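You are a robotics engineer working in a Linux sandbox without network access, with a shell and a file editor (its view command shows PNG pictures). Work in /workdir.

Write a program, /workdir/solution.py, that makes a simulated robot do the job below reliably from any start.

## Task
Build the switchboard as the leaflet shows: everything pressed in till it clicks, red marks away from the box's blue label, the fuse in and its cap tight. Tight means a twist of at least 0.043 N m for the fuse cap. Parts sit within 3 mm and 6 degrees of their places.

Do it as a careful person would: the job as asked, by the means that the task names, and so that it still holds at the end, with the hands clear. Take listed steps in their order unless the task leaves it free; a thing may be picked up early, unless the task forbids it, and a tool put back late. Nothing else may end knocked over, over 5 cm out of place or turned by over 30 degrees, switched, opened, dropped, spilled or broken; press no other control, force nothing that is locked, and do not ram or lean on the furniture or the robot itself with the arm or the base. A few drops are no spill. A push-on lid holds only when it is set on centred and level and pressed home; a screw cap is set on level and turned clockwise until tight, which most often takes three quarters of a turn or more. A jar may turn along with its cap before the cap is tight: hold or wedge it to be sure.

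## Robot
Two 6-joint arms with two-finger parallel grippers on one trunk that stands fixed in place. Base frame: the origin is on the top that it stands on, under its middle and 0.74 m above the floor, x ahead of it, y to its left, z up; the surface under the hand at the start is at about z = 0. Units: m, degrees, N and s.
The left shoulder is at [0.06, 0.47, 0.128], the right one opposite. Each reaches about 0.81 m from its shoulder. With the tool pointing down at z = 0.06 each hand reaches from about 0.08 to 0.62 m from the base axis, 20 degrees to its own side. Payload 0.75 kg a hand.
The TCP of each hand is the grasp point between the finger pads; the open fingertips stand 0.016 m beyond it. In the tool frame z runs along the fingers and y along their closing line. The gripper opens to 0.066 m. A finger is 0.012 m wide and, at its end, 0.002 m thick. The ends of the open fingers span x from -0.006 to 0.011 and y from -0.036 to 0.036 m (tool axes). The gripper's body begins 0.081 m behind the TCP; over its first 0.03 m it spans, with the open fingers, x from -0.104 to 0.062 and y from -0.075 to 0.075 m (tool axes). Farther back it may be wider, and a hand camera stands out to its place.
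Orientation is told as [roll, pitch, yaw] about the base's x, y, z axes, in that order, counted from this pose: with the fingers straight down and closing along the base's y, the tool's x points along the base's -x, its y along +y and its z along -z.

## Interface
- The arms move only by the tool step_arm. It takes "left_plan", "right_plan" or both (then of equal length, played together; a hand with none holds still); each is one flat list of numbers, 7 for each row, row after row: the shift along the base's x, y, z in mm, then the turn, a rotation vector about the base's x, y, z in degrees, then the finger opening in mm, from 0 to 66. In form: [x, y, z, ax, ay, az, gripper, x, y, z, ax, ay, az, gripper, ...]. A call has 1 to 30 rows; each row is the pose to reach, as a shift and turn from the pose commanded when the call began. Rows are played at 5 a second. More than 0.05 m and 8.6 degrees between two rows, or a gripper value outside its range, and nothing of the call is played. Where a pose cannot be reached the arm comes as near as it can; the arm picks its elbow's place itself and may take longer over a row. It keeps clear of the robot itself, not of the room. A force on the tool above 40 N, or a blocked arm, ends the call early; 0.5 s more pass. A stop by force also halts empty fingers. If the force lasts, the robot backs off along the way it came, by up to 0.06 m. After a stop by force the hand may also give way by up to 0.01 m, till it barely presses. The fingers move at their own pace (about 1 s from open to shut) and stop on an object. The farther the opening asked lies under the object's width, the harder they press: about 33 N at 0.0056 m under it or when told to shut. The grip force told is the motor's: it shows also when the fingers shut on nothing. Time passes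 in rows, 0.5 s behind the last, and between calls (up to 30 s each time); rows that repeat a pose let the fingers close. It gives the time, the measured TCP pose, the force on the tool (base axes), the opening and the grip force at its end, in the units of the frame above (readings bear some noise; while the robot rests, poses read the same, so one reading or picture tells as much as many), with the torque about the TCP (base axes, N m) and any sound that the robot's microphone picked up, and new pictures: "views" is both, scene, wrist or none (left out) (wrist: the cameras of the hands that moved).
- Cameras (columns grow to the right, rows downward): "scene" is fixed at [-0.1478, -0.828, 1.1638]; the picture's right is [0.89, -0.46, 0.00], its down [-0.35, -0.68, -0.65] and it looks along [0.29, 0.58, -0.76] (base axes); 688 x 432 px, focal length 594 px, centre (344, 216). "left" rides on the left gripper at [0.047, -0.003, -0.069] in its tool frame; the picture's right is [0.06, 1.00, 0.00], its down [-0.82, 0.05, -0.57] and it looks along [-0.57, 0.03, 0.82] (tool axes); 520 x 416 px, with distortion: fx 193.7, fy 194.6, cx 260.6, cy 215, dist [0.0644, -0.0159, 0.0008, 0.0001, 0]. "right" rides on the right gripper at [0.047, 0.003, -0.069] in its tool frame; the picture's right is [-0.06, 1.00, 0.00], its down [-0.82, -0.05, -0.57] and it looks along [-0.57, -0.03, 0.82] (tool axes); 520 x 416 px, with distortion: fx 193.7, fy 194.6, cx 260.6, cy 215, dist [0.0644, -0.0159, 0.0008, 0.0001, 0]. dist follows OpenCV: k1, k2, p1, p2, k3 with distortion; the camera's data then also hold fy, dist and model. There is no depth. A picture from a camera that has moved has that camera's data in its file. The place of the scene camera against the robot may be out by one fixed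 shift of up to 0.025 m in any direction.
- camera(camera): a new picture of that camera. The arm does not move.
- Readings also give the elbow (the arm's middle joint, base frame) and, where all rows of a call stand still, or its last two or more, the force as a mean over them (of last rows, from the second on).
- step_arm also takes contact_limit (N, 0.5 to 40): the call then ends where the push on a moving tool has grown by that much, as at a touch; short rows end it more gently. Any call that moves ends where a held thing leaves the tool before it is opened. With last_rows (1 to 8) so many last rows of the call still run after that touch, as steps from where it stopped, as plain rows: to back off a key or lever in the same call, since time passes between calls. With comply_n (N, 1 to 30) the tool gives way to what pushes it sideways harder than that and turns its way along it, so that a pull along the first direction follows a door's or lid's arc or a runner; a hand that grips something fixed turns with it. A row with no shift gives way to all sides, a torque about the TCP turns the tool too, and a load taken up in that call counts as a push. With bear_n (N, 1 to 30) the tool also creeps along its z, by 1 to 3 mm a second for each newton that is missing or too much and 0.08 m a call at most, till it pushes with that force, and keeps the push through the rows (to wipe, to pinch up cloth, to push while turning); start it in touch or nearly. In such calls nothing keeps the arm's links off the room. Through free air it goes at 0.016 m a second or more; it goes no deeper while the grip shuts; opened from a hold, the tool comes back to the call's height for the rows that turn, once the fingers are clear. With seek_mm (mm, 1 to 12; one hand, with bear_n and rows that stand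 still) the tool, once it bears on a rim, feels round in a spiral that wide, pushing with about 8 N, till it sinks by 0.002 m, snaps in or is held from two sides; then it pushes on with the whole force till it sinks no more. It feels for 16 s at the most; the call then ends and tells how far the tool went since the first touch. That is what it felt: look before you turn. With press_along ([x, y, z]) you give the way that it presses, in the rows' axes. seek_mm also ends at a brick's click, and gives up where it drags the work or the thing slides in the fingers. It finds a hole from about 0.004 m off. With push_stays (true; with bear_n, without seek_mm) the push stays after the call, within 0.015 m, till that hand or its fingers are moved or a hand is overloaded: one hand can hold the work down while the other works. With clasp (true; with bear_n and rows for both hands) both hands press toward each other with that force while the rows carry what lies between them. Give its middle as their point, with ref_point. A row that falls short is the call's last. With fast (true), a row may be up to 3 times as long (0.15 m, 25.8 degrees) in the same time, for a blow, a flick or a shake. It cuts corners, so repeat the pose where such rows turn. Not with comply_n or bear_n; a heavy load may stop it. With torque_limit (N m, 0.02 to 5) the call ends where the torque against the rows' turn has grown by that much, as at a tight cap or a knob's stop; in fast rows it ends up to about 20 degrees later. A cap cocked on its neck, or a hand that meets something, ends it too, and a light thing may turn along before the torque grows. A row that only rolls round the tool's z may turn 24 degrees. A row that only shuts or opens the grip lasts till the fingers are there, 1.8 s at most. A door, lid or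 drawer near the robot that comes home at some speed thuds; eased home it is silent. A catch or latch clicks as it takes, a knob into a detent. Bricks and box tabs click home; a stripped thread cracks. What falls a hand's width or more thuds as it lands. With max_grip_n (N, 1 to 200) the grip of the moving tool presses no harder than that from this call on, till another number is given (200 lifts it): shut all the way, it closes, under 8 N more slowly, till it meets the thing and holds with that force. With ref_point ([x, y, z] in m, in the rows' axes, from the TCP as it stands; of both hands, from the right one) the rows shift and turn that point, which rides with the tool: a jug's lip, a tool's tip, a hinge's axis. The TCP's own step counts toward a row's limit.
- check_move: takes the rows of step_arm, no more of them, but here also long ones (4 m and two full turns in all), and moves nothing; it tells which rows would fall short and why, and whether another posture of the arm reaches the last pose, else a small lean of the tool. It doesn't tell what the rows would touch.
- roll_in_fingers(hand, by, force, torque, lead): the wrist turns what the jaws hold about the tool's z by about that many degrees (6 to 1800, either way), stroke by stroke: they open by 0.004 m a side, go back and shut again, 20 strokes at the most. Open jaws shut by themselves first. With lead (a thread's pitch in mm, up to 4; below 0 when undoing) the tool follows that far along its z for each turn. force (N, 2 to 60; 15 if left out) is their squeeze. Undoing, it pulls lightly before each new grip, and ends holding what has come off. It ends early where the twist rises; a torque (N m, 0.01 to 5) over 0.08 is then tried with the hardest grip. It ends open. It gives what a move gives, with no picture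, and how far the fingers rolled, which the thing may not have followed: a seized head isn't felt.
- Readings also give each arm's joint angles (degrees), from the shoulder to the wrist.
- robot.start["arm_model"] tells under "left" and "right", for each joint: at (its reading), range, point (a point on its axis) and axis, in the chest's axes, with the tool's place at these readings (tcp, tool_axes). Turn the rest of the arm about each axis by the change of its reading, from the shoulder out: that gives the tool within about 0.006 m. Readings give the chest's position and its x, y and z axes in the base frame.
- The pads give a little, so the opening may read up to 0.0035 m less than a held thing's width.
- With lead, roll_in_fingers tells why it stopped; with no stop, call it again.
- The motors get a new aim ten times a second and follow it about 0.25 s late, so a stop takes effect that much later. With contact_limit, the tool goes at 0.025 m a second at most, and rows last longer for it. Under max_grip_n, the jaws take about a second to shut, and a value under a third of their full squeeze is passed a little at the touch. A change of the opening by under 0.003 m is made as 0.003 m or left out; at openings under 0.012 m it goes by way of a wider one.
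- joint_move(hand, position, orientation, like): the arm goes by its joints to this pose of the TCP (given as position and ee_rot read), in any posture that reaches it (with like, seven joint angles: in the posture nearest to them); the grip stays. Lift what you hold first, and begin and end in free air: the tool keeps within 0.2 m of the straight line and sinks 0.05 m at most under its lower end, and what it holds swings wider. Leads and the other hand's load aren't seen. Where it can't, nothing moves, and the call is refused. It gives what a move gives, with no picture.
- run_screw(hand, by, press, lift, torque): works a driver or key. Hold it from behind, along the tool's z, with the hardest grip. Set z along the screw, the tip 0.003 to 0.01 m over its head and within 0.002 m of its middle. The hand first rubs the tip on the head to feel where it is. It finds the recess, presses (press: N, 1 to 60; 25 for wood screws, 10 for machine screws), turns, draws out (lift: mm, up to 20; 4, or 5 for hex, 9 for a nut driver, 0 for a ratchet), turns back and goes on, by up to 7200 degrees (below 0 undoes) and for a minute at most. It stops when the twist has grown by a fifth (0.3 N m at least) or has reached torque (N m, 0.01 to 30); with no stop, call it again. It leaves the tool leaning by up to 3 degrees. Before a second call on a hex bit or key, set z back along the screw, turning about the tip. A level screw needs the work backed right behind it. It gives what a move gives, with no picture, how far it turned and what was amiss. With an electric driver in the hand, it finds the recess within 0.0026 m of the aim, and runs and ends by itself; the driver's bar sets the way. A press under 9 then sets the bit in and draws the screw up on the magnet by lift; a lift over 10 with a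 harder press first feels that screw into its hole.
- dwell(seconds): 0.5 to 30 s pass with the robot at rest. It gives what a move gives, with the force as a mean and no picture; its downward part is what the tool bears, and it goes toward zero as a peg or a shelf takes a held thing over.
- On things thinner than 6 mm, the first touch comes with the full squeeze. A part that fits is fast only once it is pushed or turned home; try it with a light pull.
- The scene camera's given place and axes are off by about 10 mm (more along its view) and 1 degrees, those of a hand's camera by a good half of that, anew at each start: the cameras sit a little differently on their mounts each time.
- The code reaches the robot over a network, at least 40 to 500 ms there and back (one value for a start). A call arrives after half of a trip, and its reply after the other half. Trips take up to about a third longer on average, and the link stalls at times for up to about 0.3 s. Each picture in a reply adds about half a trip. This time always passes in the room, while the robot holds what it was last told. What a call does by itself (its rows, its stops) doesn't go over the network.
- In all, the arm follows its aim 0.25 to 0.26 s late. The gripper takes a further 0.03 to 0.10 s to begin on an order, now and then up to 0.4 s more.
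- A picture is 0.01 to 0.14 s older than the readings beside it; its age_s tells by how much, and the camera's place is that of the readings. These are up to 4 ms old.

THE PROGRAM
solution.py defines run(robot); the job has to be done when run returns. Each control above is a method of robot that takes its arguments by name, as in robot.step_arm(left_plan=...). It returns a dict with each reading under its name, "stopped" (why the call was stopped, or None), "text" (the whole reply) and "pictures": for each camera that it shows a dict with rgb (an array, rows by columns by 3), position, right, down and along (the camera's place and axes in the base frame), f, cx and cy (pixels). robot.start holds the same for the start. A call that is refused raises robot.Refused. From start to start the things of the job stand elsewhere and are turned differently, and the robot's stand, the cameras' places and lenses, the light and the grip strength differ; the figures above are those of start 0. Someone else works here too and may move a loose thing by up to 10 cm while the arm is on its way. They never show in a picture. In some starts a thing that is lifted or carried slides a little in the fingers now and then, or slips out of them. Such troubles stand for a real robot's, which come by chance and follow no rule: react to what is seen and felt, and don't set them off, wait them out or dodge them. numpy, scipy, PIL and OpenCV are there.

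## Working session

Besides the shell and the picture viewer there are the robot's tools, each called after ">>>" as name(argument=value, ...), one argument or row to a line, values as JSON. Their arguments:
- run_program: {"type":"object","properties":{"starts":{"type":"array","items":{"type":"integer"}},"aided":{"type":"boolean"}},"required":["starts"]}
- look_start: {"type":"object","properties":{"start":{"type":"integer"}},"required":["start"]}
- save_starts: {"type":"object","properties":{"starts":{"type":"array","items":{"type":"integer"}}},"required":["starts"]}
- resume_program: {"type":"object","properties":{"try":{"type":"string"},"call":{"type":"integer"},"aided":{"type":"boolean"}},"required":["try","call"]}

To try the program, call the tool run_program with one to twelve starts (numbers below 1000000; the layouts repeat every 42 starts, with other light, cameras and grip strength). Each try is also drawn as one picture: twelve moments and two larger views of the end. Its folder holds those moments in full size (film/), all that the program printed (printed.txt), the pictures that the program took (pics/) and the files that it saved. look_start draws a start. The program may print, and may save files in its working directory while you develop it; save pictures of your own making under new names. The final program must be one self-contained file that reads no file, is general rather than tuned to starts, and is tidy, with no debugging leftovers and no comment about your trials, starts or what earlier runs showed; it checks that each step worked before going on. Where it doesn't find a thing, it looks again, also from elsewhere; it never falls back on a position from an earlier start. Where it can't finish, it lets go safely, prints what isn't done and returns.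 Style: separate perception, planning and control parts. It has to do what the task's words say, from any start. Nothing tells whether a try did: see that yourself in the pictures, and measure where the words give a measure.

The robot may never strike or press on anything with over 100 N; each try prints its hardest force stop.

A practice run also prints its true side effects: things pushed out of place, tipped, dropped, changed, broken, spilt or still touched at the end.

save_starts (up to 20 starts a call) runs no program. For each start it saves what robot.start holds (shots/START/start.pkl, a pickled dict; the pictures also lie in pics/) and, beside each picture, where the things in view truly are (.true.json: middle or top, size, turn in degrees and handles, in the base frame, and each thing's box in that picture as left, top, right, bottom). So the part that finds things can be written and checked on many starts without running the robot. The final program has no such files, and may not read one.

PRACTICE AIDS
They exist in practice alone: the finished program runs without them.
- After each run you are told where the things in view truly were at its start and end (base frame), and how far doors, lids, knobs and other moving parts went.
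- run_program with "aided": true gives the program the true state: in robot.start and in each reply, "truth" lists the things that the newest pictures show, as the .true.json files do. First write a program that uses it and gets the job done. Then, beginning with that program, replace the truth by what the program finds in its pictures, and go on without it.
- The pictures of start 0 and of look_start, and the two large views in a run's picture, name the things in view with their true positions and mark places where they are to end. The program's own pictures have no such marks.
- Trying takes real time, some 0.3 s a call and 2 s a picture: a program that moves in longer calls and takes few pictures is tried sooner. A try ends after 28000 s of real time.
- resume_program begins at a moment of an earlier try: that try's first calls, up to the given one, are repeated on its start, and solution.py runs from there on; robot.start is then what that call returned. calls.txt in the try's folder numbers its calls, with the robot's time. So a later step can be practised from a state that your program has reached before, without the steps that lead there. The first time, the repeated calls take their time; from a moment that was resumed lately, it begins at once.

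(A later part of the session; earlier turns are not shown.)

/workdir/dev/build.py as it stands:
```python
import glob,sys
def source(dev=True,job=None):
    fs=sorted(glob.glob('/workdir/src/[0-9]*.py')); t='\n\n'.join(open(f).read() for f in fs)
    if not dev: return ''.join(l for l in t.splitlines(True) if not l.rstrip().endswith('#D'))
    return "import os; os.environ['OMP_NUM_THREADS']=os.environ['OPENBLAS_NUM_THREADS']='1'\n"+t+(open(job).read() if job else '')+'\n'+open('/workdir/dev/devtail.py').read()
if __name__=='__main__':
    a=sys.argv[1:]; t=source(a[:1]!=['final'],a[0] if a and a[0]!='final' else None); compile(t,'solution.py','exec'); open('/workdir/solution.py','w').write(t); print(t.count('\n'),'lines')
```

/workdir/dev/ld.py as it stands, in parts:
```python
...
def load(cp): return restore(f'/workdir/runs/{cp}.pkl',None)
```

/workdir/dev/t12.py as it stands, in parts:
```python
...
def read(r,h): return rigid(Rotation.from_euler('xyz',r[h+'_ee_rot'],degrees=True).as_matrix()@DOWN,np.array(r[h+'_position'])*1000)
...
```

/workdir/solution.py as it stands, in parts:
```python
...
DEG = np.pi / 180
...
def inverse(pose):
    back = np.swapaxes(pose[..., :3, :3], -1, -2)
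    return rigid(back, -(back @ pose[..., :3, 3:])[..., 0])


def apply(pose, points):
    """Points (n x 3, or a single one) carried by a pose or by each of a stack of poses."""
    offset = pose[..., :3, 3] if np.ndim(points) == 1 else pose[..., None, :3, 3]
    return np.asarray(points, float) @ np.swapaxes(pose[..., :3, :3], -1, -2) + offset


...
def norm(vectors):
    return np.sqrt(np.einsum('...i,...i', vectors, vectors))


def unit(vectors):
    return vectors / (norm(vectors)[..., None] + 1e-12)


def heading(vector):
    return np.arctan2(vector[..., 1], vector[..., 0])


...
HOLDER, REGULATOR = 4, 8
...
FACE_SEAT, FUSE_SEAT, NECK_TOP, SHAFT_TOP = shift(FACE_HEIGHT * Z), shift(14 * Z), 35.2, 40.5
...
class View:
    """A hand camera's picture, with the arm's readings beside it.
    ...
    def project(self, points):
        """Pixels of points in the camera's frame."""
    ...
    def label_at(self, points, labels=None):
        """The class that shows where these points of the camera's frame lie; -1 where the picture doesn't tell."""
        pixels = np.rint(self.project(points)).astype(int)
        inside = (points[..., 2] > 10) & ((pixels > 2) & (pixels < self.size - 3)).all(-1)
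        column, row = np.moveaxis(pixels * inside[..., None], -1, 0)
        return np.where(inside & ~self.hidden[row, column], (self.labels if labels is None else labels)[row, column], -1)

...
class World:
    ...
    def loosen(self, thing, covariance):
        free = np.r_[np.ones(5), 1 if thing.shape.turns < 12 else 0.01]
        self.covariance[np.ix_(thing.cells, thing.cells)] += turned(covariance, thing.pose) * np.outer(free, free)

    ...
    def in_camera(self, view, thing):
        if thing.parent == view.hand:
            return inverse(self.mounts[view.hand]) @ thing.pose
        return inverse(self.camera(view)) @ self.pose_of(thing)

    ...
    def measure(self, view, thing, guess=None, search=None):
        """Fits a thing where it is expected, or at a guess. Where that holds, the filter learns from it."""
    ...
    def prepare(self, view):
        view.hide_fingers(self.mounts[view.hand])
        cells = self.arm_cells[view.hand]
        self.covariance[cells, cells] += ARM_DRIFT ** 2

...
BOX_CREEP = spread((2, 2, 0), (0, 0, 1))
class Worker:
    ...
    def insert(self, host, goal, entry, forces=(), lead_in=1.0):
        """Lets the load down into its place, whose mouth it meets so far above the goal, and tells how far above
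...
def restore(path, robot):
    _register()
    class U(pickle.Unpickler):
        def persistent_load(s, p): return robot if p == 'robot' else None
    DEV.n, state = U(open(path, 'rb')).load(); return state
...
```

```bash
cd /workdir; cat > dev/t67.py <<'E'
import glob,re,pickle,cv2,numpy as np
ims=[]
for f in sorted(glob.glob('runs/04[1-4]_*/notes.txt')+glob.glob('runs/052*/notes.txt')):
    L=open(f).read().split('\n')
    for i,l in enumerate(L):
        if 'SEATED fuse' in l:
            j=max(k for k in range(i) if 'inserted' in L[k])
            bad=[x[x.index('score'):][:34] for x in L[j:i] if 'measure fuse False' in x]
            if bad: print(f.split('/')[1],bad)
            ims.append(1)
print(len(ims))
E
python dev/t67.py; sed -n 76,217p src/30_vision*
```

```text
041_start244 ['score 0.42 len 32 in 0.44 shown 0.']
042_start249 ['score 0.45 len 34 in 0.62 shown 0.']
042_start300 ['score 0.43 len 41 in 0.72 shown 0.']
042_start301 ['score 0.56 len 40 in 0.23 shown 0.']
043_start313 ['score 0.43 len 36 in 0.50 shown 0.']
043_start314 ['score 0.20 len 50 in 0.63 shown 0.']
043_start318 ['score 0.57 len 42 in 0.17 shown 0.']
043_start319 ['score 0.38 len 31 in 0.88 shown 0.']
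043_start320 ['score 0.51 len 42 in 0.23 shown 0.']
044_start327 ['score 0.39 len 36 in 0.67 shown 0.']
044_start330 ['score 0.38 len 41 in 0.70 shown 0.']
044_start331 ['score 0.44 len 35 in 0.41 shown 0.']
044_start333 ['score 0.34 len 38 in 0.36 shown 0.']
052_start342 ['score 0.44 len 43 in 0.63 shown 0.']
052_start347 ['score 0.42 len 35 in 0.65 shown 0.']
47
        for side in both(1):
            pixels = self.project(apply(inverse(mount), edge * (1, side, 1)))
            out, bottom = self.centre[0] + side * self.size[0], 2 * self.size[1]
            outline = [(out, pixels[0, 1] - 12), pixels[0] - (0, 6), *pixels[1:], (pixels[-1, 0], bottom), (out, bottom)]
            cv2.fillPoly(mask, [np.rint(outline).astype(np.int32)], 1)
        self.hidden = cv2.dilate(mask, np.ones((7, 7) if self.opening > 10 else (3, 3), np.uint8)) > 0


def tones(image):
    """How much lighter, rosier and bluer than the table each pixel is."""
    red, green, blue = np.log(cv2.GaussianBlur(image, (0, 0), 0.7) / TABLE_COLOUR.astype(np.float32)).transpose(2, 0, 1)
    return (red + green + blue) / 3, red - green, blue - green


def classify(image):
    light, rosy, bluish = tones(image)
    labels = np.full(light.shape, TABLE, np.int8)
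    labels[(rosy > 0.11) & (light > -0.2)] = WHITE
    labels[light > 0.42] = WHITE
    labels[(rosy > 0.08) & (bluish > 0.14) & (light < 0.35)] = SLATE
    labels[(light < -0.7) | ((light < -0.33) & (rosy > 0.11))] = DARK
    labels[(rosy > 0.15) & (bluish < -0.2) & (light > -0.8)] = WARM
    labels[(rosy > 0.62) & (bluish > -0.25) & (light > -0.8)] = RED
    labels[(rosy < -0.25) & (bluish < -0.2) & (light > -0.8)] = GREEN
    return labels


def render(scene, rays):
    """What the rays meet of the (shape, pose in the camera's frame) pairs: depth, item, class and normal."""
    depth, item = np.full(len(rays), np.inf), np.full(len(rays), -1)
    label, colour, normal = np.full(len(rays), TABLE), np.tile(TABLE_COLOUR, (len(rays), 1)), np.zeros((len(rays), 3))
    directions = unit(rays)
    for index, (shape, pose) in enumerate(scene):
        middle = apply(pose, shape.middle)
        near = np.flatnonzero(middle @ middle - (directions @ middle) ** 2 < shape.radius ** 2)
        if len(near):
            far, solid, facing = shape.cast(inverse(pose)[:3, 3], rays[near] @ pose[:3, :3])
            front = far < depth[near]
            hit = near[front]
            depth[hit], item[hit], normal[hit] = far[front], index, facing[front] @ pose[:3, :3].T
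            label[hit], colour[hit] = shape.classes[solid[front]], shape.colours[solid[front]]
    return depth, item, label, colour, normal


def edge_normals(view, points, steps):
    """Pixels of edge points, the edges' normals there, and the steps' lengths in pixels."""
    pixels = view.project(points)
    along = (view.project(points + 0.05 * steps) - pixels) / 0.05
    return pixels, unit(along)[:, ::-1] * (-1, 1), norm(along)


def visible_edges(view, shape, pose, others, up):
    """The edge points that should show, and the change of colour expected across each."""
    toward = inverse(pose)[:3, 3] - shape.points
    index = np.flatnonzero(((shape.sides * toward[:, None]).sum(-1) > 0).any(1))
    index = index[view.label_at(apply(pose, shape.points[index])) >= 0]
    points = apply(pose, shape.points[index])
    normals = edge_normals(view, points, shape.steps[index] @ pose[:3, :3].T)[1]
    across = np.c_[normals / view.focal, np.zeros(len(index))]
    rays = np.concatenate([points / points[:, 2:] + reach * across for reach in (0.15, -0.15, 1.2, -1.2)])
    depth, item, _, colour, facing = render([(shape, pose), *others], rays)
    painted = norm(colour[:len(index)] - colour[len(index):2 * len(index)]) > 0
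    colour[item >= 0] *= 0.68 + 0.32 * (facing[item >= 0] @ up)[:, None]
    if shape.by_hue:
        colour -= colour.mean(1, keepdims=True)
    depth, colour = depth.reshape(4, -1)[:2] - points[:, 2], colour.reshape(4, -1, 3)
    contrast = colour[0] - colour[1]
    good = painted & (np.abs(depth).min(0) < 1) & (depth.min(0) > -1.5) & (norm(contrast) > 25)
    good &= norm(colour[2] - colour[3] - contrast) < 0.5 * norm(contrast)
    return index[good], contrast[good]


def edge_profiles(view, pixels, normals, contrast, reach):
    """How much of the expected change of colour is found at each offset along the normals."""
    offsets = np.arange(-reach - 1, reach + 1.01, 0.5)
    line = pixels[:, None] + offsets[:, None] * normals[:, None]
    colours = sum(view.sample(line + aside * normals[:, None, ::-1] * (1, -1)) for aside in (-1, 0, 1)) / 3
    change = np.einsum('ijk,ik->ij', colours[:, 4:] - colours[:, :-4], contrast)
    return offsets[2:-2], change / (contrast ** 2).sum(1)[:, None]


def nearest_peaks(offsets, strength, expected, spread):
    """The offset and strength of each profile's best peak near where it is expected."""
    peak = np.zeros(strength.shape, bool)
    peak[:, 1:-1] = (strength[:, 1:-1] >= strength[:, :-2]) & (strength[:, 1:-1] > strength[:, 2:])
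    worth = peak * strength * np.exp(-0.5 * ((offsets - np.reshape(expected, (-1, 1))) / spread) ** 2)
    rows, best = np.arange(len(worth)), np.clip(worth.argmax(1), 1, len(offsets) - 2)
    before, top, after = (strength[rows, best + k] for k in (-1, 0, 1))
    fine = np.clip((before - after) / np.minimum(before - 2 * top + after, -1e-6), -1, 1)
    return offsets[best] + 0.25 * fine, np.where(worth[rows, best] > 0, top, 0)


class EdgeFit:
    """A shape's pose in the camera's frame, fitted to a picture's edges from a guess and its covariance.

    score is the share of its edges that were found; information and pull are the normal equations of the
    picture alone, for a small change of the fitted pose.
    """

    def __init__(self, view, shape, guess, covariance, others, up):
        self.pose, self.score, self.length = guess, 0.0, 0.0
        self.information, self.pull = np.zeros((6, 6)), np.zeros(6)
        prior, scatter = np.linalg.inv(covariance), np.linalg.cholesky(covariance)
        random, reach = np.random.default_rng(0), None
        for _ in range(5):
            index, contrast = visible_edges(view, shape, self.pose, others, up)
            if len(index) < 8:
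                self.score = self.length = 0.0
                return
            points = shape.points[index]
            pixels, normals, lengths = edge_normals(view, apply(self.pose, points),
                                                    shape.steps[index] @ self.pose[:3, :3].T)
            nudged = view.project(apply(self.pose @ twist(1e-4 * np.eye(6)), points))
            slope = ((nudged - pixels) * normals).sum(-1).T / 1e-4
            if reach is None:
                doubt = np.percentile(norm(slope @ scatter), 80)
                reach = np.clip(2.5 * doubt, 3, 36)
            offsets, strength = edge_profiles(view, pixels, normals, contrast, int(reach))
            change = np.zeros(6)
            if reach > 4:
                tries = random.normal(size=(3000, 6)) @ scatter.T * min(1, reach / 2.5 / doubt)
                tries[0] = 0
                some = random.permutation(len(index))[:200]
                smooth = cv2.GaussianBlur(np.clip(strength[some], -0.1, 0.5), (0, 0), reach / 4, sigmaY=0.01)
                smooth[:, [0, -1]] = 0
                cell = np.clip(np.rint(2 * (slope[some] @ tries.T - offsets[0])).astype(int), 0, len(offsets) - 1)
                change = tries[np.take_along_axis(smooth, cell, 1).sum(0).argmax()]
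            gone, share = untwist(inverse(guess) @ self.pose), np.minimum(lengths / 3, 1)
            for spread in (4, 3, 2, 1.5) if reach > 4 else (2, 1.5, 1, 1):
                found, height = nearest_peaks(offsets, strength, slope @ change, spread)
                weight = share * np.clip(height / 0.25, 0, 1) ** 2 / (1 + (2 * (found - slope @ change) / spread) ** 2) ** 2
                weight *= 5 / (1 + weight.sum() / 150)
                self.information = slope.T @ (slope * weight[:, None])
                change = np.linalg.solve(self.information + prior, slope.T @ (weight * found) - prior @ gone)
            miss = found - slope @ change
            self.pose, self.pull = self.pose @ twist(change), slope.T @ (weight * miss)
            self.score = np.average((height > 0.12) & (np.abs(miss) < 0.9), weights=lengths)
            self.length = lengths.sum()
            if reach <= 3 and np.percentile(np.abs(slope @ change), 90) < 0.7:
                return
            reach = max(3, reach / 2.2)
```

```bash
cd /workdir; sed -n '/^class Backdrop/,$p' src/30_vision*; sed -n '/^class Planner/,/def poke/p' src/40_pl*
```

```text
class Backdrop:
    """A picture held against the known things: how far each pixel speaks for a paint in front of them instead."""

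    def __init__(self, view, camera, scene, over_table):
        self.view, self.eye, self.back = view, camera[:3, 3], inverse(camera)
        rays = view.rays(np.indices(view.labels.shape).reshape(2, -1)[::-1].T)
        self.depth, _, _, colour, normal = render(scene, rays)
        ground = apply(camera, rays * self.eye[2] / np.maximum(-rays @ camera[2, :3], 0.05)[:, None])
        free = ~view.hidden.ravel() & (np.isfinite(self.depth) | over_table(ground))
        surface = 2 * colour.sum(1) + (normal @ camera[2, :3] > 0.7)
        seen, odd = np.reshape(tones(view.image), (3, -1)).T, np.zeros(len(free))

        def oddness(misses):
            return np.minimum(0.5 * (misses ** 2).sum(1), 3)
        for number in np.unique(surface[free]):
            misses = seen[free & (surface == number)] - np.median(seen[free & (surface == number)], 0)
            odd[free & (surface == number)] = oddness(misses / (1.5 * np.median(np.abs(misses), 0) + (0.08, 0.04, 0.04)))
        weight = free * np.where(ndimage.morphological_gradient(surface.reshape(view.labels.shape), 3).ravel(), 0.3, 1)
        self.gain = np.zeros((GREEN + 1, 2, len(free)), np.float32)
        for paint, (*means, scatter) in PAINT_TONES.items():
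            self.gain[paint] = [weight * (odd - oddness((seen - mean) / scatter)) for mean in means]

    def evidence(self, points, classes, on_top):
        """How far the picture speaks for paints of these classes at these points."""
        points = apply(self.back, points)
        pixels = np.rint(self.view.project(points)).astype(int)
        inside = ((pixels >= 0) & (pixels < self.view.size)).all(-1)
        cells = (pixels[..., 1] * self.view.size[0] + pixels[..., 0]) * inside
        return self.gain[classes, on_top, cells] * (inside & (points[..., 2] < self.depth[cells] + 2))


def fit_to_backdrops(backdrops, shape, places, gaps, random):
    """The poses, however tilted and near one of these places, that the pictures agree on best, and their worths."""
    points, normals, classes = shape.surface(random)

    def agreed(each):
        return (np.sum(each, 0) - np.max(each, 0) / 2) / (len(each) - 0.5)

    def worth(poses, count):
        placed, outward = apply(poses, points[:count]), normals[:count] @ np.swapaxes(poses[:, :3, :3], 1, 2)
        on_top = (outward[..., 2] > 0.6).astype(int)
        seen = [(backdrop.evidence(placed, classes[:count], on_top) * (outward * unit(backdrop.eye - placed)).sum(-1).clip(0)).mean(1)
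                for backdrop in backdrops]
        room = gaps(placed - 2 * outward)
        sunk, afloat = np.clip(-room, 0, 2).mean(1), np.maximum(room.min(1) - 100 / count - 3, 0)
        return 4 * agreed(seen) - min(count / 40, 4) * sunk - afloat / 20

    def worths(poses, count):
        return np.concatenate([worth(some, count) for some in np.array_split(poses.reshape(-1, 4, 4), poses.size * count // 10 ** 6 + 1)])

    anchors = random.integers(len(points), size=len(places))
    best = np.argsort(-agreed([backdrop.evidence(places, classes[anchors], 1) for backdrop in backdrops]))[:400]
    best = np.repeat(best, 40)
    anchors = np.array([random.choice(np.flatnonzero(classes == paint), 40) for paint in classes[anchors[best[::40]]]]).ravel()
    tilts = random.normal(size=(len(best), 3)) * random.uniform(0, 0.6 if shape.radius < 50 else 0.3, (len(best), 1))
    turns = turn(tilts) @ turn(random.uniform(0, 2 * np.pi, (len(best), 1)) * Z) @ random.choice(shape.rests, len(best))[:, :3, :3]
    poses, centred = rigid(turns, places[best]) @ shift(-points[anchors]), shift(shape.middle)
    scores = worths(poses, 50)
    for keep, step, count in [(200, 6, 50)] * 2 + [(60, 4, 100)] * 3 + [(24, 2.5, 250)] * 4 + [(16, 1.2, 400)] * 4:
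        poses = poses[np.argsort(-scores)[:keep]]
        moves = random.normal(size=(keep, 30, 6)) * random.uniform(0.2, 1, (keep, 30, 1)) * step
        moves[..., 3:] *= 1.5 / shape.radius
        moves[:, 0] = 0
        tries = poses[:, None] @ centred @ twist(moves) @ inverse(centred)
        scores = worths(tries, count).reshape(keep, -1)
        poses, scores = tries[np.arange(keep), scores.argmax(1)], scores.max(1)
    return poses, scores


def window(view, shape, pose, margin):
    """The pixels round a shape, thinned out where there are many, and the size of their grid."""
    corners = apply(pose, shape.corners)
    if corners[:, 2].max() < 15:
        return np.zeros((0, 2), int), (0, 0), 1
    pixels = view.project(corners[corners[:, 2] >= 15])
    low = np.maximum(pixels.min(0) - margin, 0).astype(int)
    high = np.minimum(pixels.max(0) + margin + 1, view.size).astype(int)
    step = 1 + int(np.sqrt(np.prod(np.maximum(high - low, 0))) / 90)
    columns, rows = (np.arange(a, b, step) for a, b in zip(low, high))
    return lattice(rows, columns)[:, ::-1].astype(int), (len(rows), len(columns)), step


class Likeness:
    """How well the pixels' classes bear out a shape at a pose, among other shapes.

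    shown: the share of it that is in view; inside: the share of that which has the right class; bare: the
    share that shows the table instead; around: the share of its surround that shows the table or the others.
    """

    def __init__(self, view, shape, pose, others):
        self.shown = self.inside = self.bare = self.around = self.area = 0.0
        pixels, size, step = window(view, shape, pose, 6)
        if not len(pixels):
            return
        rays = view.rays(pixels)
        _, item, expected, _, _ = render([(shape, pose), *others], rays)
        whole = render([(shape, pose)], rays)[1] == 0
        seen, free = view.labels[pixels[:, 1], pixels[:, 0]], ~view.hidden[pixels[:, 1], pixels[:, 0]]
        mine = (item == 0) & free
        ring = ndimage.binary_dilation(whole.reshape(size), iterations=max(2, 5 // step))
        ring = (ring & ~ndimage.binary_dilation(whole.reshape(size))).ravel() & free
        if mine.any() and ring.any():
            framed = view.project(apply(pose, shape.points))
            self.shown = mine.sum() / whole.sum() * ((framed > 0) & (framed < view.size)).all(1).mean()
            self.inside, self.bare = np.mean(SUPPORT[expected[mine], seen[mine]] > 0.5), np.mean(seen[mine] == TABLE)
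            self.around = np.mean((seen[ring] == TABLE) | (item[ring] > 0))
            self.area = mine.sum() * step ** 2


def variant_support(view, variants, others):
    """For each of several (shape, pose) pairs with one outline, how well its face's markings match the picture."""
    pixels, size, step = window(view, *variants[0], 4)
    rays = view.rays(pixels)
    drawn = [render([variant], rays) for variant in variants]
    solid = np.all([depth < np.inf for depth, *_ in drawn], 0)
    solid &= (drawn[0][0] < render(others, rays)[0]) & ~view.hidden[pixels[:, 1], pixels[:, 0]]
    face = np.any([normal @ pose[:3, 2] > 0.9 for (*_, normal), (_, pose) in zip(drawn, variants)], 0)
    telling = ndimage.binary_erosion((solid & face).reshape(size))
    if telling.sum() < 20:
        return np.zeros(len(variants))

    def logs(colours, blur):
        return np.log(cv2.GaussianBlur(colours.reshape(*size, 3).astype(np.float32), (0, 0), blur) + 15)[telling]
    seen = logs(view.image[pixels[:, 1], pixels[:, 0]], 0.6)
    misses = np.array([logs(colour, 0.6 + 0.5 / step) - seen for _, _, _, colour, _ in drawn])
    plain = np.ptp(misses, axis=0).max(1)
    misses -= np.median(misses[0, plain <= np.percentile(plain, 20) + 0.02], 0).clip(-0.9, 0.9).mean()
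    misses -= np.median(misses, 1, keepdims=True).clip(-0.08, 0.08)
    costs = 0.5 * misses.mean(2) ** 2 + 6 * misses.var(2)
    return -8 * step ** 2 * np.minimum(costs, 0.5).sum(1)
class Planner:
    """Chooses grips, places to set things down, viewpoints, and the ways between."""

    def __init__(self, world):
        self.world, self.relief = world, Relief()

    def gaps(self, points, without=(), horizon=30):
        """How far points are from the things and the robot's own posts, up to a horizon."""
        flat = points.reshape(-1, 3)
        gaps = np.minimum(self.relief.distance(flat), horizon)
        x, y, z = np.array(flat.T, np.float32)
        for middle, radius in POSTS:
            near = np.flatnonzero((x < middle[0] + radius + horizon) & (np.abs(y - middle[1]) < radius + horizon))
            gaps[near] = np.minimum(gaps[near], norm(flat[near, :2] - middle) - radius)
        low = np.flatnonzero(z < 80 + horizon)
        x, y, z = x[low], y[low], z[low]
        for shape, pose in FOOTINGS:
            near = low[(x < pose[0, 3] + shape.high[0] + horizon) & (np.abs(y - pose[1, 3]) < shape.high[1] + horizon)]
            gaps[near] = np.minimum(gaps[near], shape.gap(flat[near] - pose[:3, 3]))
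        for thing in self.world.standing():
            if thing not in without:
                pose = self.world.pose_of(thing)
                corners = apply(pose, thing.shape.corners)
                least, most = (corners.min(0) - horizon).tolist(), (corners.max(0) + horizon).tolist()
                near = low[(x > least[0]) & (x < most[0]) & (y > least[1]) & (y < most[1]) & (z < most[2])]
                local = apply(inverse(pose), flat[near])
                distance = thing.shape.distance(local)
                if thing.parent is not None:
                    distance[distance < 4] = np.maximum(distance[distance < 4], thing.shape.gap(local[distance < 4]).clip(max=4))
                gaps[near] = np.minimum(gaps[near], distance)
        return gaps.reshape(points.shape[:-1])

    def crowding(self, poses, widths, without=()):
        """For hand poses, how much room is lacking: 0 with all that is wanted, 1 with just what is needed."""
        points = hand_points(poses, widths)
        crowding = ((ROOM_WANTED - points[..., 2]) / (ROOM_WANTED - ROOM_NEEDED)).max(1, initial=0)
        fit = crowding <= 1
        lack = (ROOM_WANTED - self.gaps(points[fit], without)) / (ROOM_WANTED - ROOM_NEEDED)
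        crowding[fit] = np.maximum(crowding[fit], lack.max(1, initial=0))
        return crowding

    def room_cost(self, poses, widths, without=()):
        crowding = self.crowding(poses, widths, without)
        return np.where(crowding > 1, np.inf, 5 * crowding ** 2)

    def strain(self, hand, poses):
        """How near poses are to the joints' stops, the end of the arm's reach and the straight wrist; 1 is too near."""
        joints = self.world.joints_for(hand, poses) / DEG
        spare = np.minimum(joints - JOINT_RANGE[:, 0] / DEG, JOINT_RANGE[:, 1] / DEG - joints).min(-1)
        return np.stack([(18 - spare) / 13, (50 - joints[..., 2]) / 26, (35 - joints[..., 4]) / 22]).clip(0)

    def posture_cost(self, hand, poses):
        strain = self.strain(hand, poses)
        return np.where(strain.max(0) > 1, np.inf, 3 * (strain ** 2).sum(0))

    def in_the_open(self, place):
        """Whether a place is on our side of the table, and clear of everything tall."""
        return self.relief.sides[0] < place[1] < SHOULDER['left'][1] + 30 and self.relief.distance(place + 70 * Z) > 24

    def staging_places(self, thing):
        """Free spots on the table, spread over each arm's side and the ground that both can reach."""
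        spots = lattice(np.arange(120, 521, 20), np.arange(-500, 501, 20), [12])
        room = np.min([self.gaps(spots, [thing], 90), *((spots[:, 1:2] - self.relief.sides) * (1, -1) - 40).T], 0)
        reach = np.array([norm(spots[:, :2] - SHOULDER[hand][:2]) for hand in HANDS])
        chosen = []
        for wish, count in ((-np.maximum(reach.max(0) - 560, 0), 8), (-np.abs(reach[0] - 380) / 4, 6),
                            (-np.abs(reach[1] - 380) / 4, 6)):
            worth = np.where(room > 25, room + 0.6 * wish, -np.inf)
            for _ in range(count):
                for spot in chosen:
                    worth[norm(spots - spot) < 50] = -np.inf
                if np.isfinite(worth.max()):
                    chosen.append(spots[worth.argmax()])
        return chosen

    def staging_poses(self, thing):
        """Groups of poses to set a part down in: upright, or as it rests now, or on the way between."""
        rests = thing.shape.rests
        up = -thing.pose[2, :3] if thing.parent in HANDS else self.world.pose_of(thing)[2, :3]
        if thing.kind == 'knob':
            level = thing.pose[1, :3] if thing.parent in HANDS else np.cross(Z, up)
            rests = [rests[0], rests[1] @ planar(0, 0, round(-3 - heading(level) / (30 * DEG)) * 30 * DEG), rests[2]]
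        now = np.argmax([rest[2, :3] @ up for rest in rests])
        useful = {0, now, *((1, 2) if now == 5 or thing.parent in HANDS else (1,) if now == 2 and len(rests) == 3 else ())}
        useful &= set(range(len(rests)))
        if thing.kind == 'fuse':
            useful = [1]
        yaws = np.arange(0, 360, 30) * DEG
        return [planar(x, y, yaws) @ rests[k] for x, y, _ in self.staging_places(thing) for k in useful]

    def next_carry(self, thing, goals, goal_costs, allowed, width=None, host=None):
        """The first of the cheapest series of carries that brings a part to one of the goals, or None.

        Without goals it is to stand upright anywhere. A held part, of this width, keeps its grip for now.
        """
        grips, held = GRIPS[thing.kind], thing.parent in HANDS
        tools, widths, grip_costs = grips.poses, grips.widths, grips.costs
        if held:
            tools, widths = np.concatenate([tools, [inverse(thing.pose)]]), np.r_[widths, width]
            grip_costs = np.r_[grip_costs, np.inf]
        groups = [np.eye(4)[None] if held else self.world.pose_of(thing)[None], np.reshape(goals, (-1, 4, 4))]
        groups += self.staging_poses(thing)
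        places, group = np.concatenate(groups), np.repeat(np.arange(len(groups)), [len(g) for g in groups])
        lean = np.arccos(np.clip(-places[:, 2, :3] @ tools[:, :3, 2].T, -1, 1))
        level = np.abs(places[:, 2, :3] @ tools[:, :3, 1].T) < np.where(np.isfinite(grip_costs) & (group > 0)[:, None], 0.15, 0.6)
        place, tool = np.nonzero((lean < 56 * DEG) & level & (group >= held)[:, None])
        poses = places[place] @ tools[tool]
        cost = np.full((len(places), 2, len(tools)), np.inf, np.float32)
        for side, hand in enumerate(HANDS):
            within = norm(poses[:, :3, 3] - HAND_LENGTH * poses[:, :3, 2] - SHOULDER[hand]) < 625
            cost[place[within], side, tool[within]] = (
                self.posture_cost(hand, shift(HOVER * Z) @ poses[within])
                + (lean[place, tool] / DEG / np.where(group[place] == 1, 13, 45))[within] ** 2)
        ends = np.full(len(places), np.inf)
        ends[group == 1] = goal_costs
        if not len(goals):
            ends[(group > 1) & (places[:, 2, 2] > 0.99)] = 0
        checked, asked = set(), set()
        while True:
            steps, total = self._cheapest_carries(cost, ends, grip_costs, HANDS.index(thing.parent) if held else None)
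            if not steps:
                return None
            unchecked = {group[index] for index, _, _ in steps} - checked
            for number in unchecked:
                members = np.flatnonzero(group == number)
                index, tool = np.nonzero(np.isfinite(cost[members]).any(1))
                poses, as_held = places[members[index]] @ tools[tool], np.isinf(grip_costs[tool])
                poses[as_held] = off_the_table(poses[as_held], widths[tool][as_held])
                cost[members[index], :, tool] += self.room_cost(poses, widths[tool], [thing, host])[:, None]
                if number > 1:
                    points = apply(places[members], thing.shape.points[::6])
                    room = self.gaps(points, [thing]).min(1)
                    cost[members] += np.where(room < 8, np.inf, (np.maximum(30 - room, 0) / 12) ** 2)[:, None, None]
            checked |= unchecked
            if unchecked:
                continue
            for index, side, tool in set(steps) - asked:
                asked.add((index, side, tool))
                if not allowed(HANDS[side], places[index] @ tools[tool], widths[tool]):
                    cost[index, side, tool] = np.inf
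            if all(np.isfinite(cost[step]) for step in steps):
                index, side, tool = steps[0 if held else 1]
                note('  plan', thing.kind, total, [(HANDS[s][0], int(group[i]), int(lean[i, t] / DEG), round(float(cost[i, s, t]), 1)) for i, s, t in steps], len(checked), len(asked))  #D
                return Carry(HANDS[side], tools[tool], widths[tool], places[index], group[index] == 1, total)

    @staticmethod
    def _cheapest_carries(cost, ends, grip_costs, holder):
        """The takings and settings down, as (place, hand, grip), of the best way from place 0 or from a hand."""
        stages, to_go = [], ends
        for _ in range(4):
            arrive = cost + to_go[:, None, None].astype(np.float32)
            onward = arrive.min(0)
            stages.append((to_go, arrive.argmin(0), onward + grip_costs + 6))
            better = np.minimum(ends, (cost + stages[-1][2].astype(np.float32)).min((1, 2)))
            if np.allclose(better, to_go):
                break
            to_go = better
        _, target, onward = stages[-1]
        if holder is None:
            steps, place, total = [], 0, (cost[0] + onward).min()
        else:
            place = target[holder, -1]
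            steps, total = [(place, holder, cost.shape[2] - 1)], cost[place, holder, -1] + stages[-1][0][place]
            stages.pop()
        if not np.isfinite(total):
            return [], total
        for _, target, onward in stages[::-1]:
            if np.isinf(ends[place]):
                side, tool = np.unravel_index((cost[place] + onward).argmin(), onward.shape)
                steps += [(place, side, tool), (target[side, tool], side, tool)]
                place = target[side, tool]
        return steps, total

    def laying_pose(self, thing, width):
        """Where the hand, pointing down, can let its load down on the table just as it hangs."""
        height = max(-apply(rigid(DOWN) @ thing.pose, thing.shape.corners)[:, 2].min(), TIP[2] + 2)
        yaws = np.arange(0, 360, 30) * DEG
        poses = np.concatenate([planar(x, y, yaws, height) for x, y, _ in self.staging_places(thing)]) @ rigid(DOWN)
        return poses[(self.posture_cost(thing.parent, shift(HOVER * Z) @ poses) + 9 * self.crowding(poses, width)).argmin()]

    def poke(self, thing, spot, hands):
```

```bash
cd /workdir; python dev/build.py >/dev/null; cat > dev/t68.py <<'E'
import os; os.environ['OMP_NUM_THREADS']=os.environ['OPENBLAS_NUM_THREADS']='1'
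import pickle,sys,glob,re; sys.path.insert(0,'/workdir')
import solution as S; from solution import *
S.note=lambda *a:0
def joints(r,hand):
    return np.delete(np.array(r[hand+'_joint angles']),2)*DEG
out=[]
for d in sorted(glob.glob('runs/04[2-4]_*')+glob.glob('runs/05[23]_*')):
    if not os.path.exists(d+'/cp_2.pkl'): continue
    N=open(d+'/notes.txt').read().split('\n')
    c3=int([l for l in N if 'CHECKPOINT 3 ' in l][0].split()[-1]); c2=int([l for l in N if 'CHECKPOINT 2 ' in l][0].split()[-1])
    ins=[int(l[1:].split()[0]) for l in N if 'inserted' in l and int(l[1:].split()[0])>c2]
    if not ins: continue
    end=[int(l[1:].split()[0]) for l in N if ('SEATED fuse ' in l or 'not where it was left' in l) and int(l[1:].split()[0])>ins[0]]
    if not end: continue
    L=pickle.load(open(d+'/log.pkl','rb'))
    try: job=S.restore(d+'/cp_2.pkl',None)
    except Exception as e: print(d,e); continue
    w=job.world; holder=job.fitted[HOLDER]
    for k in list(range(c2-4,c2+1))+list(range(ins[0]-14,end[0]+1)):
        r=L[k][2]
        if not r.get('pictures'): continue
        hand,p=list(r['pictures'].items())[0]; arm=job.worker.arms[hand]; arm.reply=r
        arm._read(r) if hasattr(arm,'_read') else 0
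        v=View({**p,'rgb':cv2.imdecode(p['rgb'],1)},hand,arm.joints,arm.opening,arm.casts); w.prepare(v)
        w.loosen(w.box,BOX_CREEP/4); w.measure(v,w.box)
        M=w.in_camera(v,holder); c=apply(M,NECK_TOP*Z)
        if v.label_at(c[None])[0]<0 or norm(c)>300: continue
        px=v.project(c); eye=inverse(M)[:3,3]-NECK_TOP*Z
        s=194/c[2]*14; crop=cv2.warpAffine(v.image,np.array([[48/s,0,48-px[0]*48/s],[0,48/s,48-px[1]*48/s]]),(96,96),flags=cv2.INTER_CUBIC)
        out.append(dict(run=d[5:],k=k,plug=k>ins[0],view=v,M=M,crop=crop,el=np.arcsin(unit(eye)[2])/DEG,dist=norm(eye)))
for o in out: o['view']=dict(o['view'].__dict__,labels=None,hidden=None,image=o['view'].image.astype(np.float16))
pickle.dump(out,open('/tmp/neck.pkl','wb')); print(len(out),sum(o['plug'] for o in out))
A=[o for o in out if o['plug']][:84]; B=[o for o in out if not o['plug']][:42]
T=[np.clip(o['crop'][:,:,::-1]*1.2,0,255).astype(np.uint8) for o in A+B]; T+=[T[0]*0]*(-len(T)%14)
cv2.imwrite('m1.png',np.vstack([np.hstack(T[i:i+14]) for i in range(0,len(T),14)]))
E
sed -n 1,60p src/50_control*
```

```text
# ======================================================================================================
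# Control
# ======================================================================================================

FRICTION_BAND = np.array([0.13, 0.62, 0.39, 0.13, 0.18, 0.17]) * DEG
SAG = np.array([0, 0.115, 0.105, 0.6, 0.45, 0]) * DEG
STIFFNESS = np.array([100, 360, 400, 60, 125, 15]) * 1000.0  # N mm per radian


class Arm:
    """Moves one arm by its joint readings, and makes up for the friction and sag of its joints."""

    def __init__(self, robot, hand):
        self.robot, self.hand, self.reply = robot, hand, robot.start
        self.jaws, self.band = OPEN, FRICTION_BAND.copy()
        self.command, self.moves = self.aim(self.joints, 0), 0
        self.casts, self.clicks = [], 0

    def reading(self, name):
        return np.array(self.reply[f'{self.hand}_{name}'], float)

    @property
    def pose(self):
        rotation = Rotation.from_euler('xyz', self.reading('ee_rot'), degrees=True).as_matrix()
        return rigid(rotation @ DOWN, 1000 * self.reading('position'))

    @property
    def joints(self):
        return solve_joints(self.hand, self.pose)

    @property
    def opening(self):
        return 1000 * float(self.reading('opening'))

    @property
    def force(self):
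        return self.reading('wrist_force')

    @property
    def roll_torque(self):
        """The torque against a clockwise turn of the tool about its z, which only the last joint's friction blurs."""
        return -self.reading('torque') @ self.pose[:3, 2]

    def aim(self, joints, way):
        """The pose to command so that the joints, moving these ways, come to these angles."""
        load = gravity_load(self.hand, joints)
        band = self.band * np.maximum(1, load / 7.5)
        return chain(self.hand, joints - SAG * load + way * band)[0]

    def rows(self, poses):
        turns = rotvec(poses[:, :3, :3] @ self.command[:3, :3].T) / DEG
        for last, this in zip(turns, turns[1:]):
            if norm(this - last) > norm(this - 360 * unit(this) - last):
                this -= 360 * unit(this)
        return np.c_[poses[:, :3, 3] - self.command[:3, 3], turns, np.full(len(poses), self.jaws)].ravel().tolist()

    def play(self, poses, **options):
        """Commands these poses one after the other, and tells whether all of them were played."""
        rows, last = [], self.command
        for pose in poses:
```

```bash
cd /workdir; sed -i 's/for o in out: o\[.view.\]=.*/for o in out: o.pop("view")/' dev/t68.py; python dev/t68.py
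```

```text
238 139
```

View /workdir/m1.png

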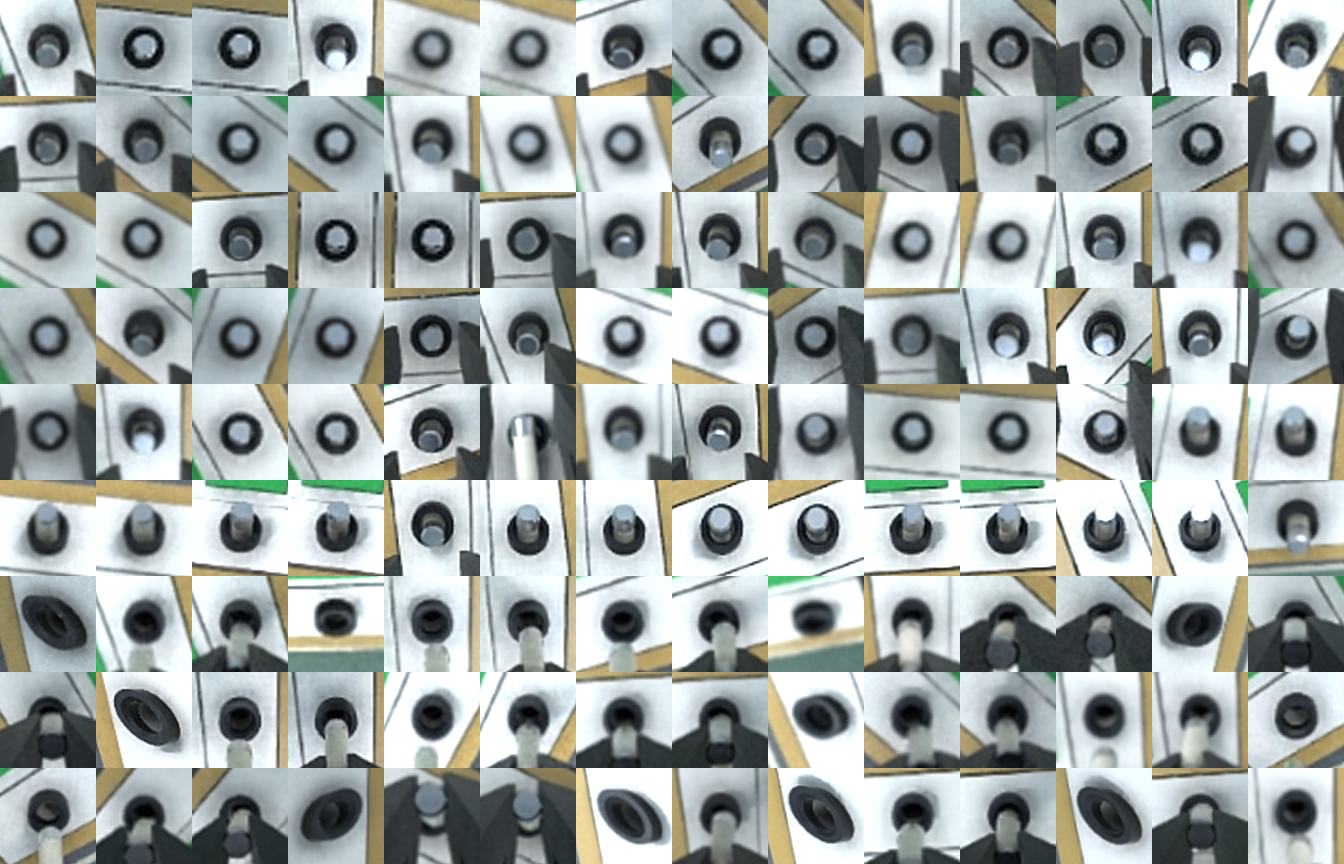

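```bash
cd /workdir; cat > dev/t69.py <<'E'
import pickle,sys,numpy as np,cv2; sys.path.insert(0,'/workdir')
from solution import *
O=pickle.load(open('/tmp/neck.pkl','rb'))
res=[]
for o in O:
    M=o['M']; c=apply(M,NECK_TOP*Z); s=194/c[2]*14
    def pr(p):
        q=apply(M,p); return (q[...,:2]/q[...,2:]-c[:2]/c[2])*194*48/s+48
    def light(p): return cv2.remap(o['crop'].mean(2),pr(p).astype(np.float32),None,cv2.INTER_LINEAR)
    ang=heading(inverse(M)[:3,3])+np.linspace(-110,110,12)*DEG
    pts=np.stack([np.cos(ang),np.sin(ang),0*ang],-1)[:,None]*np.array([0,1,3.5,4,4.5,5,5.5])[:,None]+NECK_TOP*Z
    l=light(pts); res.append((o['plug'],o['el'],l[:,:2].mean()/l[:,2:].min(1).max(),o['run'],o['k'],l[:,:2].mean()))
for plug in (1,0):
    for lo,hi in ((0,50),(50,68),(68,91)):
        v=sorted(r[2] for r in res if r[0]==plug and lo<=r[1]<hi); print(plug,lo,hi,len(v),np.round(v[:12] if plug else v[-22:],2),np.median(v).round(2) if v else '')
print([(r[3],r[4],round(r[1]),round(r[2],2)) for r in res if r[0] and r[2]<1.5])
print([(r[3],r[4],round(r[1]),round(r[2],2)) for r in res if not r[0] and r[2]>1.1])
E
python dev/t69.py
```

```text
1 0 50 7 [1.27 1.38 1.38 1.44 1.46 1.56 2.19] 1.44
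1 50 68 51 [0.66 0.7  0.77 0.77 0.93 0.93 0.95 1.03 1.13 1.26 1.32 1.38] 2.06
1 68 91 81 [0.58 0.66 1.13 1.19 1.51 1.65 1.86 2.12 2.16 2.26 2.33 2.34] 3.35
0 0 50 17 [0.08 0.2  0.21 0.21 0.44 0.52 0.54 0.57 0.58 0.59 0.62 0.7  0.84 0.85 0.88 1.12 1.18] 0.58
0 50 68 8 [0.57 0.6  0.81 0.87 0.91 1.59 1.81 3.66] 0.89
0 68 91 74 [2.04 2.06 2.1  2.11 2.19 2.23 2.24 2.25 2.29 2.42 2.47 2.66 2.78 2.81 2.82 2.86 3.13 3.38 3.86 4.24 4.48 5.02] 1.31
[('052_start344', 968, 77, np.float32(0.66)), ('053_start352', 906, 58, np.float32(1.26)), ('053_start352', 907, 58, np.float32(1.13)), ('053_start352', 910, 45, np.float32(1.38)), ('053_start352', 911, 45, np.float32(1.44)), ('053_start353', 887, 58, np.float32(1.32)), ('053_start355', 949, 58, np.float32(0.93)), ('053_start355', 950, 58, np.float32(1.03)), ('053_start356', 932, 46, np.float32(1.46)), ('053_start356', 947, 44, np.float32(1.38)), ('053_start356', 948, 44, np.float32(1.27)), ('053_start359', 825, 78, np.float32(0.58)), ('053_start359', 829, 59, np.float32(0.7)), ('053_start359', 830, 59, np.float32(0.66)), ('053_start359', 835, 58, np.float32(1.38)), ('053_start359', 836, 58, np.float32(1.38)), ('053_start359', 840, 58, np.float32(0.93)), ('053_start359', 841, 58, np.float32(0.95)), ('053_start359', 845, 86, np.float32(1.19)), ('053_start359', 846, 86, np.float32(1.13)), ('053_start359', 850, 58, np.float32(0.77)), ('053_start359', 851, 58, np.float32(0.77))]
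[('042_start249', 762, 74, np.float32(2.06)), ('042_start301', 827, 71, np.float32(1.56)), ('042_start303', 878, 71, np.float32(1.57)), ('042_start305', 869, 85, np.float32(2.47)), ('042_start305', 871, 84, np.float32(2.81)), ('042_start307', 918, 83, np.float32(2.66)), ('042_start307', 920, 83, np.float32(2.24)), ('042_start309', 845, 48, np.float32(1.18)), ('042_start309', 858, 67, np.float32(3.66)), ('043_start312', 794, 81, np.float32(2.23)), ('043_start313', 879, 77, np.float32(1.19)), ('043_start314', 823, 72, np.float32(1.19)), ('043_start314', 825, 68, np.float32(1.54)), ('043_start315', 837, 60, np.float32(1.59)), ('043_start315', 839, 57, np.float32(1.81)), ('043_start316', 793, 82, np.float32(3.38)), ('043_start317', 816, 86, np.float32(2.1)), ('043_start317', 818, 86, np.float32(1.86)), ('043_start318', 801, 69, np.float32(2.11)), ('043_start320', 789, 75, np.float32(4.48)), ('043_start322', 906, 83, np.float32(2.78)), ('043_start323', 840, 70, np.float32(1.3)), ('043_start326', 924, 71, np.float32(1.57)), ('043_start326', 926, 69, np.float32(2.29)), ('044_start328', 826, 70, np.float32(1.99)), ('044_start331', 931, 68, np.float32(1.28)), ('044_start332', 848, 86, np.float32(1.68)), ('044_start333', 884, 74, np.float32(5.02)), ('044_start335', 808, 81, np.float32(2.86)), ('044_start336', 821, 71, np.float32(3.13)), ('044_start337', 1019, 71, np.float32(2.0)), ('044_start338', 795, 49, np.float32(1.12)), ('044_start338', 810, 69, np.float32(1.79)), ('052_start340', 1220, 75, np.float32(1.21)), ('052_start341', 883, 89, np.float32(1.38)), ('052_start341', 885, 89, np.float32(1.65)), ('052_start342', 879, 68, np.float32(1.22)), ('052_start345', 1315, 71, np.float32(1.42)), ('052_start345', 1317, 69, np.float32(1.3)), ('052_start346', 1019, 70, np.float32(1.17)),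 ('052_start346', 1021, 68, np.float32(1.33)), ('052_start347', 960, 76, np.float32(2.04)), ('053_start350', 920, 76, np.float32(2.25)), ('053_start351', 883, 73, np.float32(1.35)), ('053_start351', 885, 71, np.float32(3.86)), ('053_start353', 849, 70, np.float32(1.32)), ('053_start353', 851, 69, np.float32(4.24)), ('053_start355', 928, 76, np.float32(2.19)), ('053_start356', 908, 80, np.float32(2.82)), ('053_start356', 910, 80, np.float32(2.42))]
```

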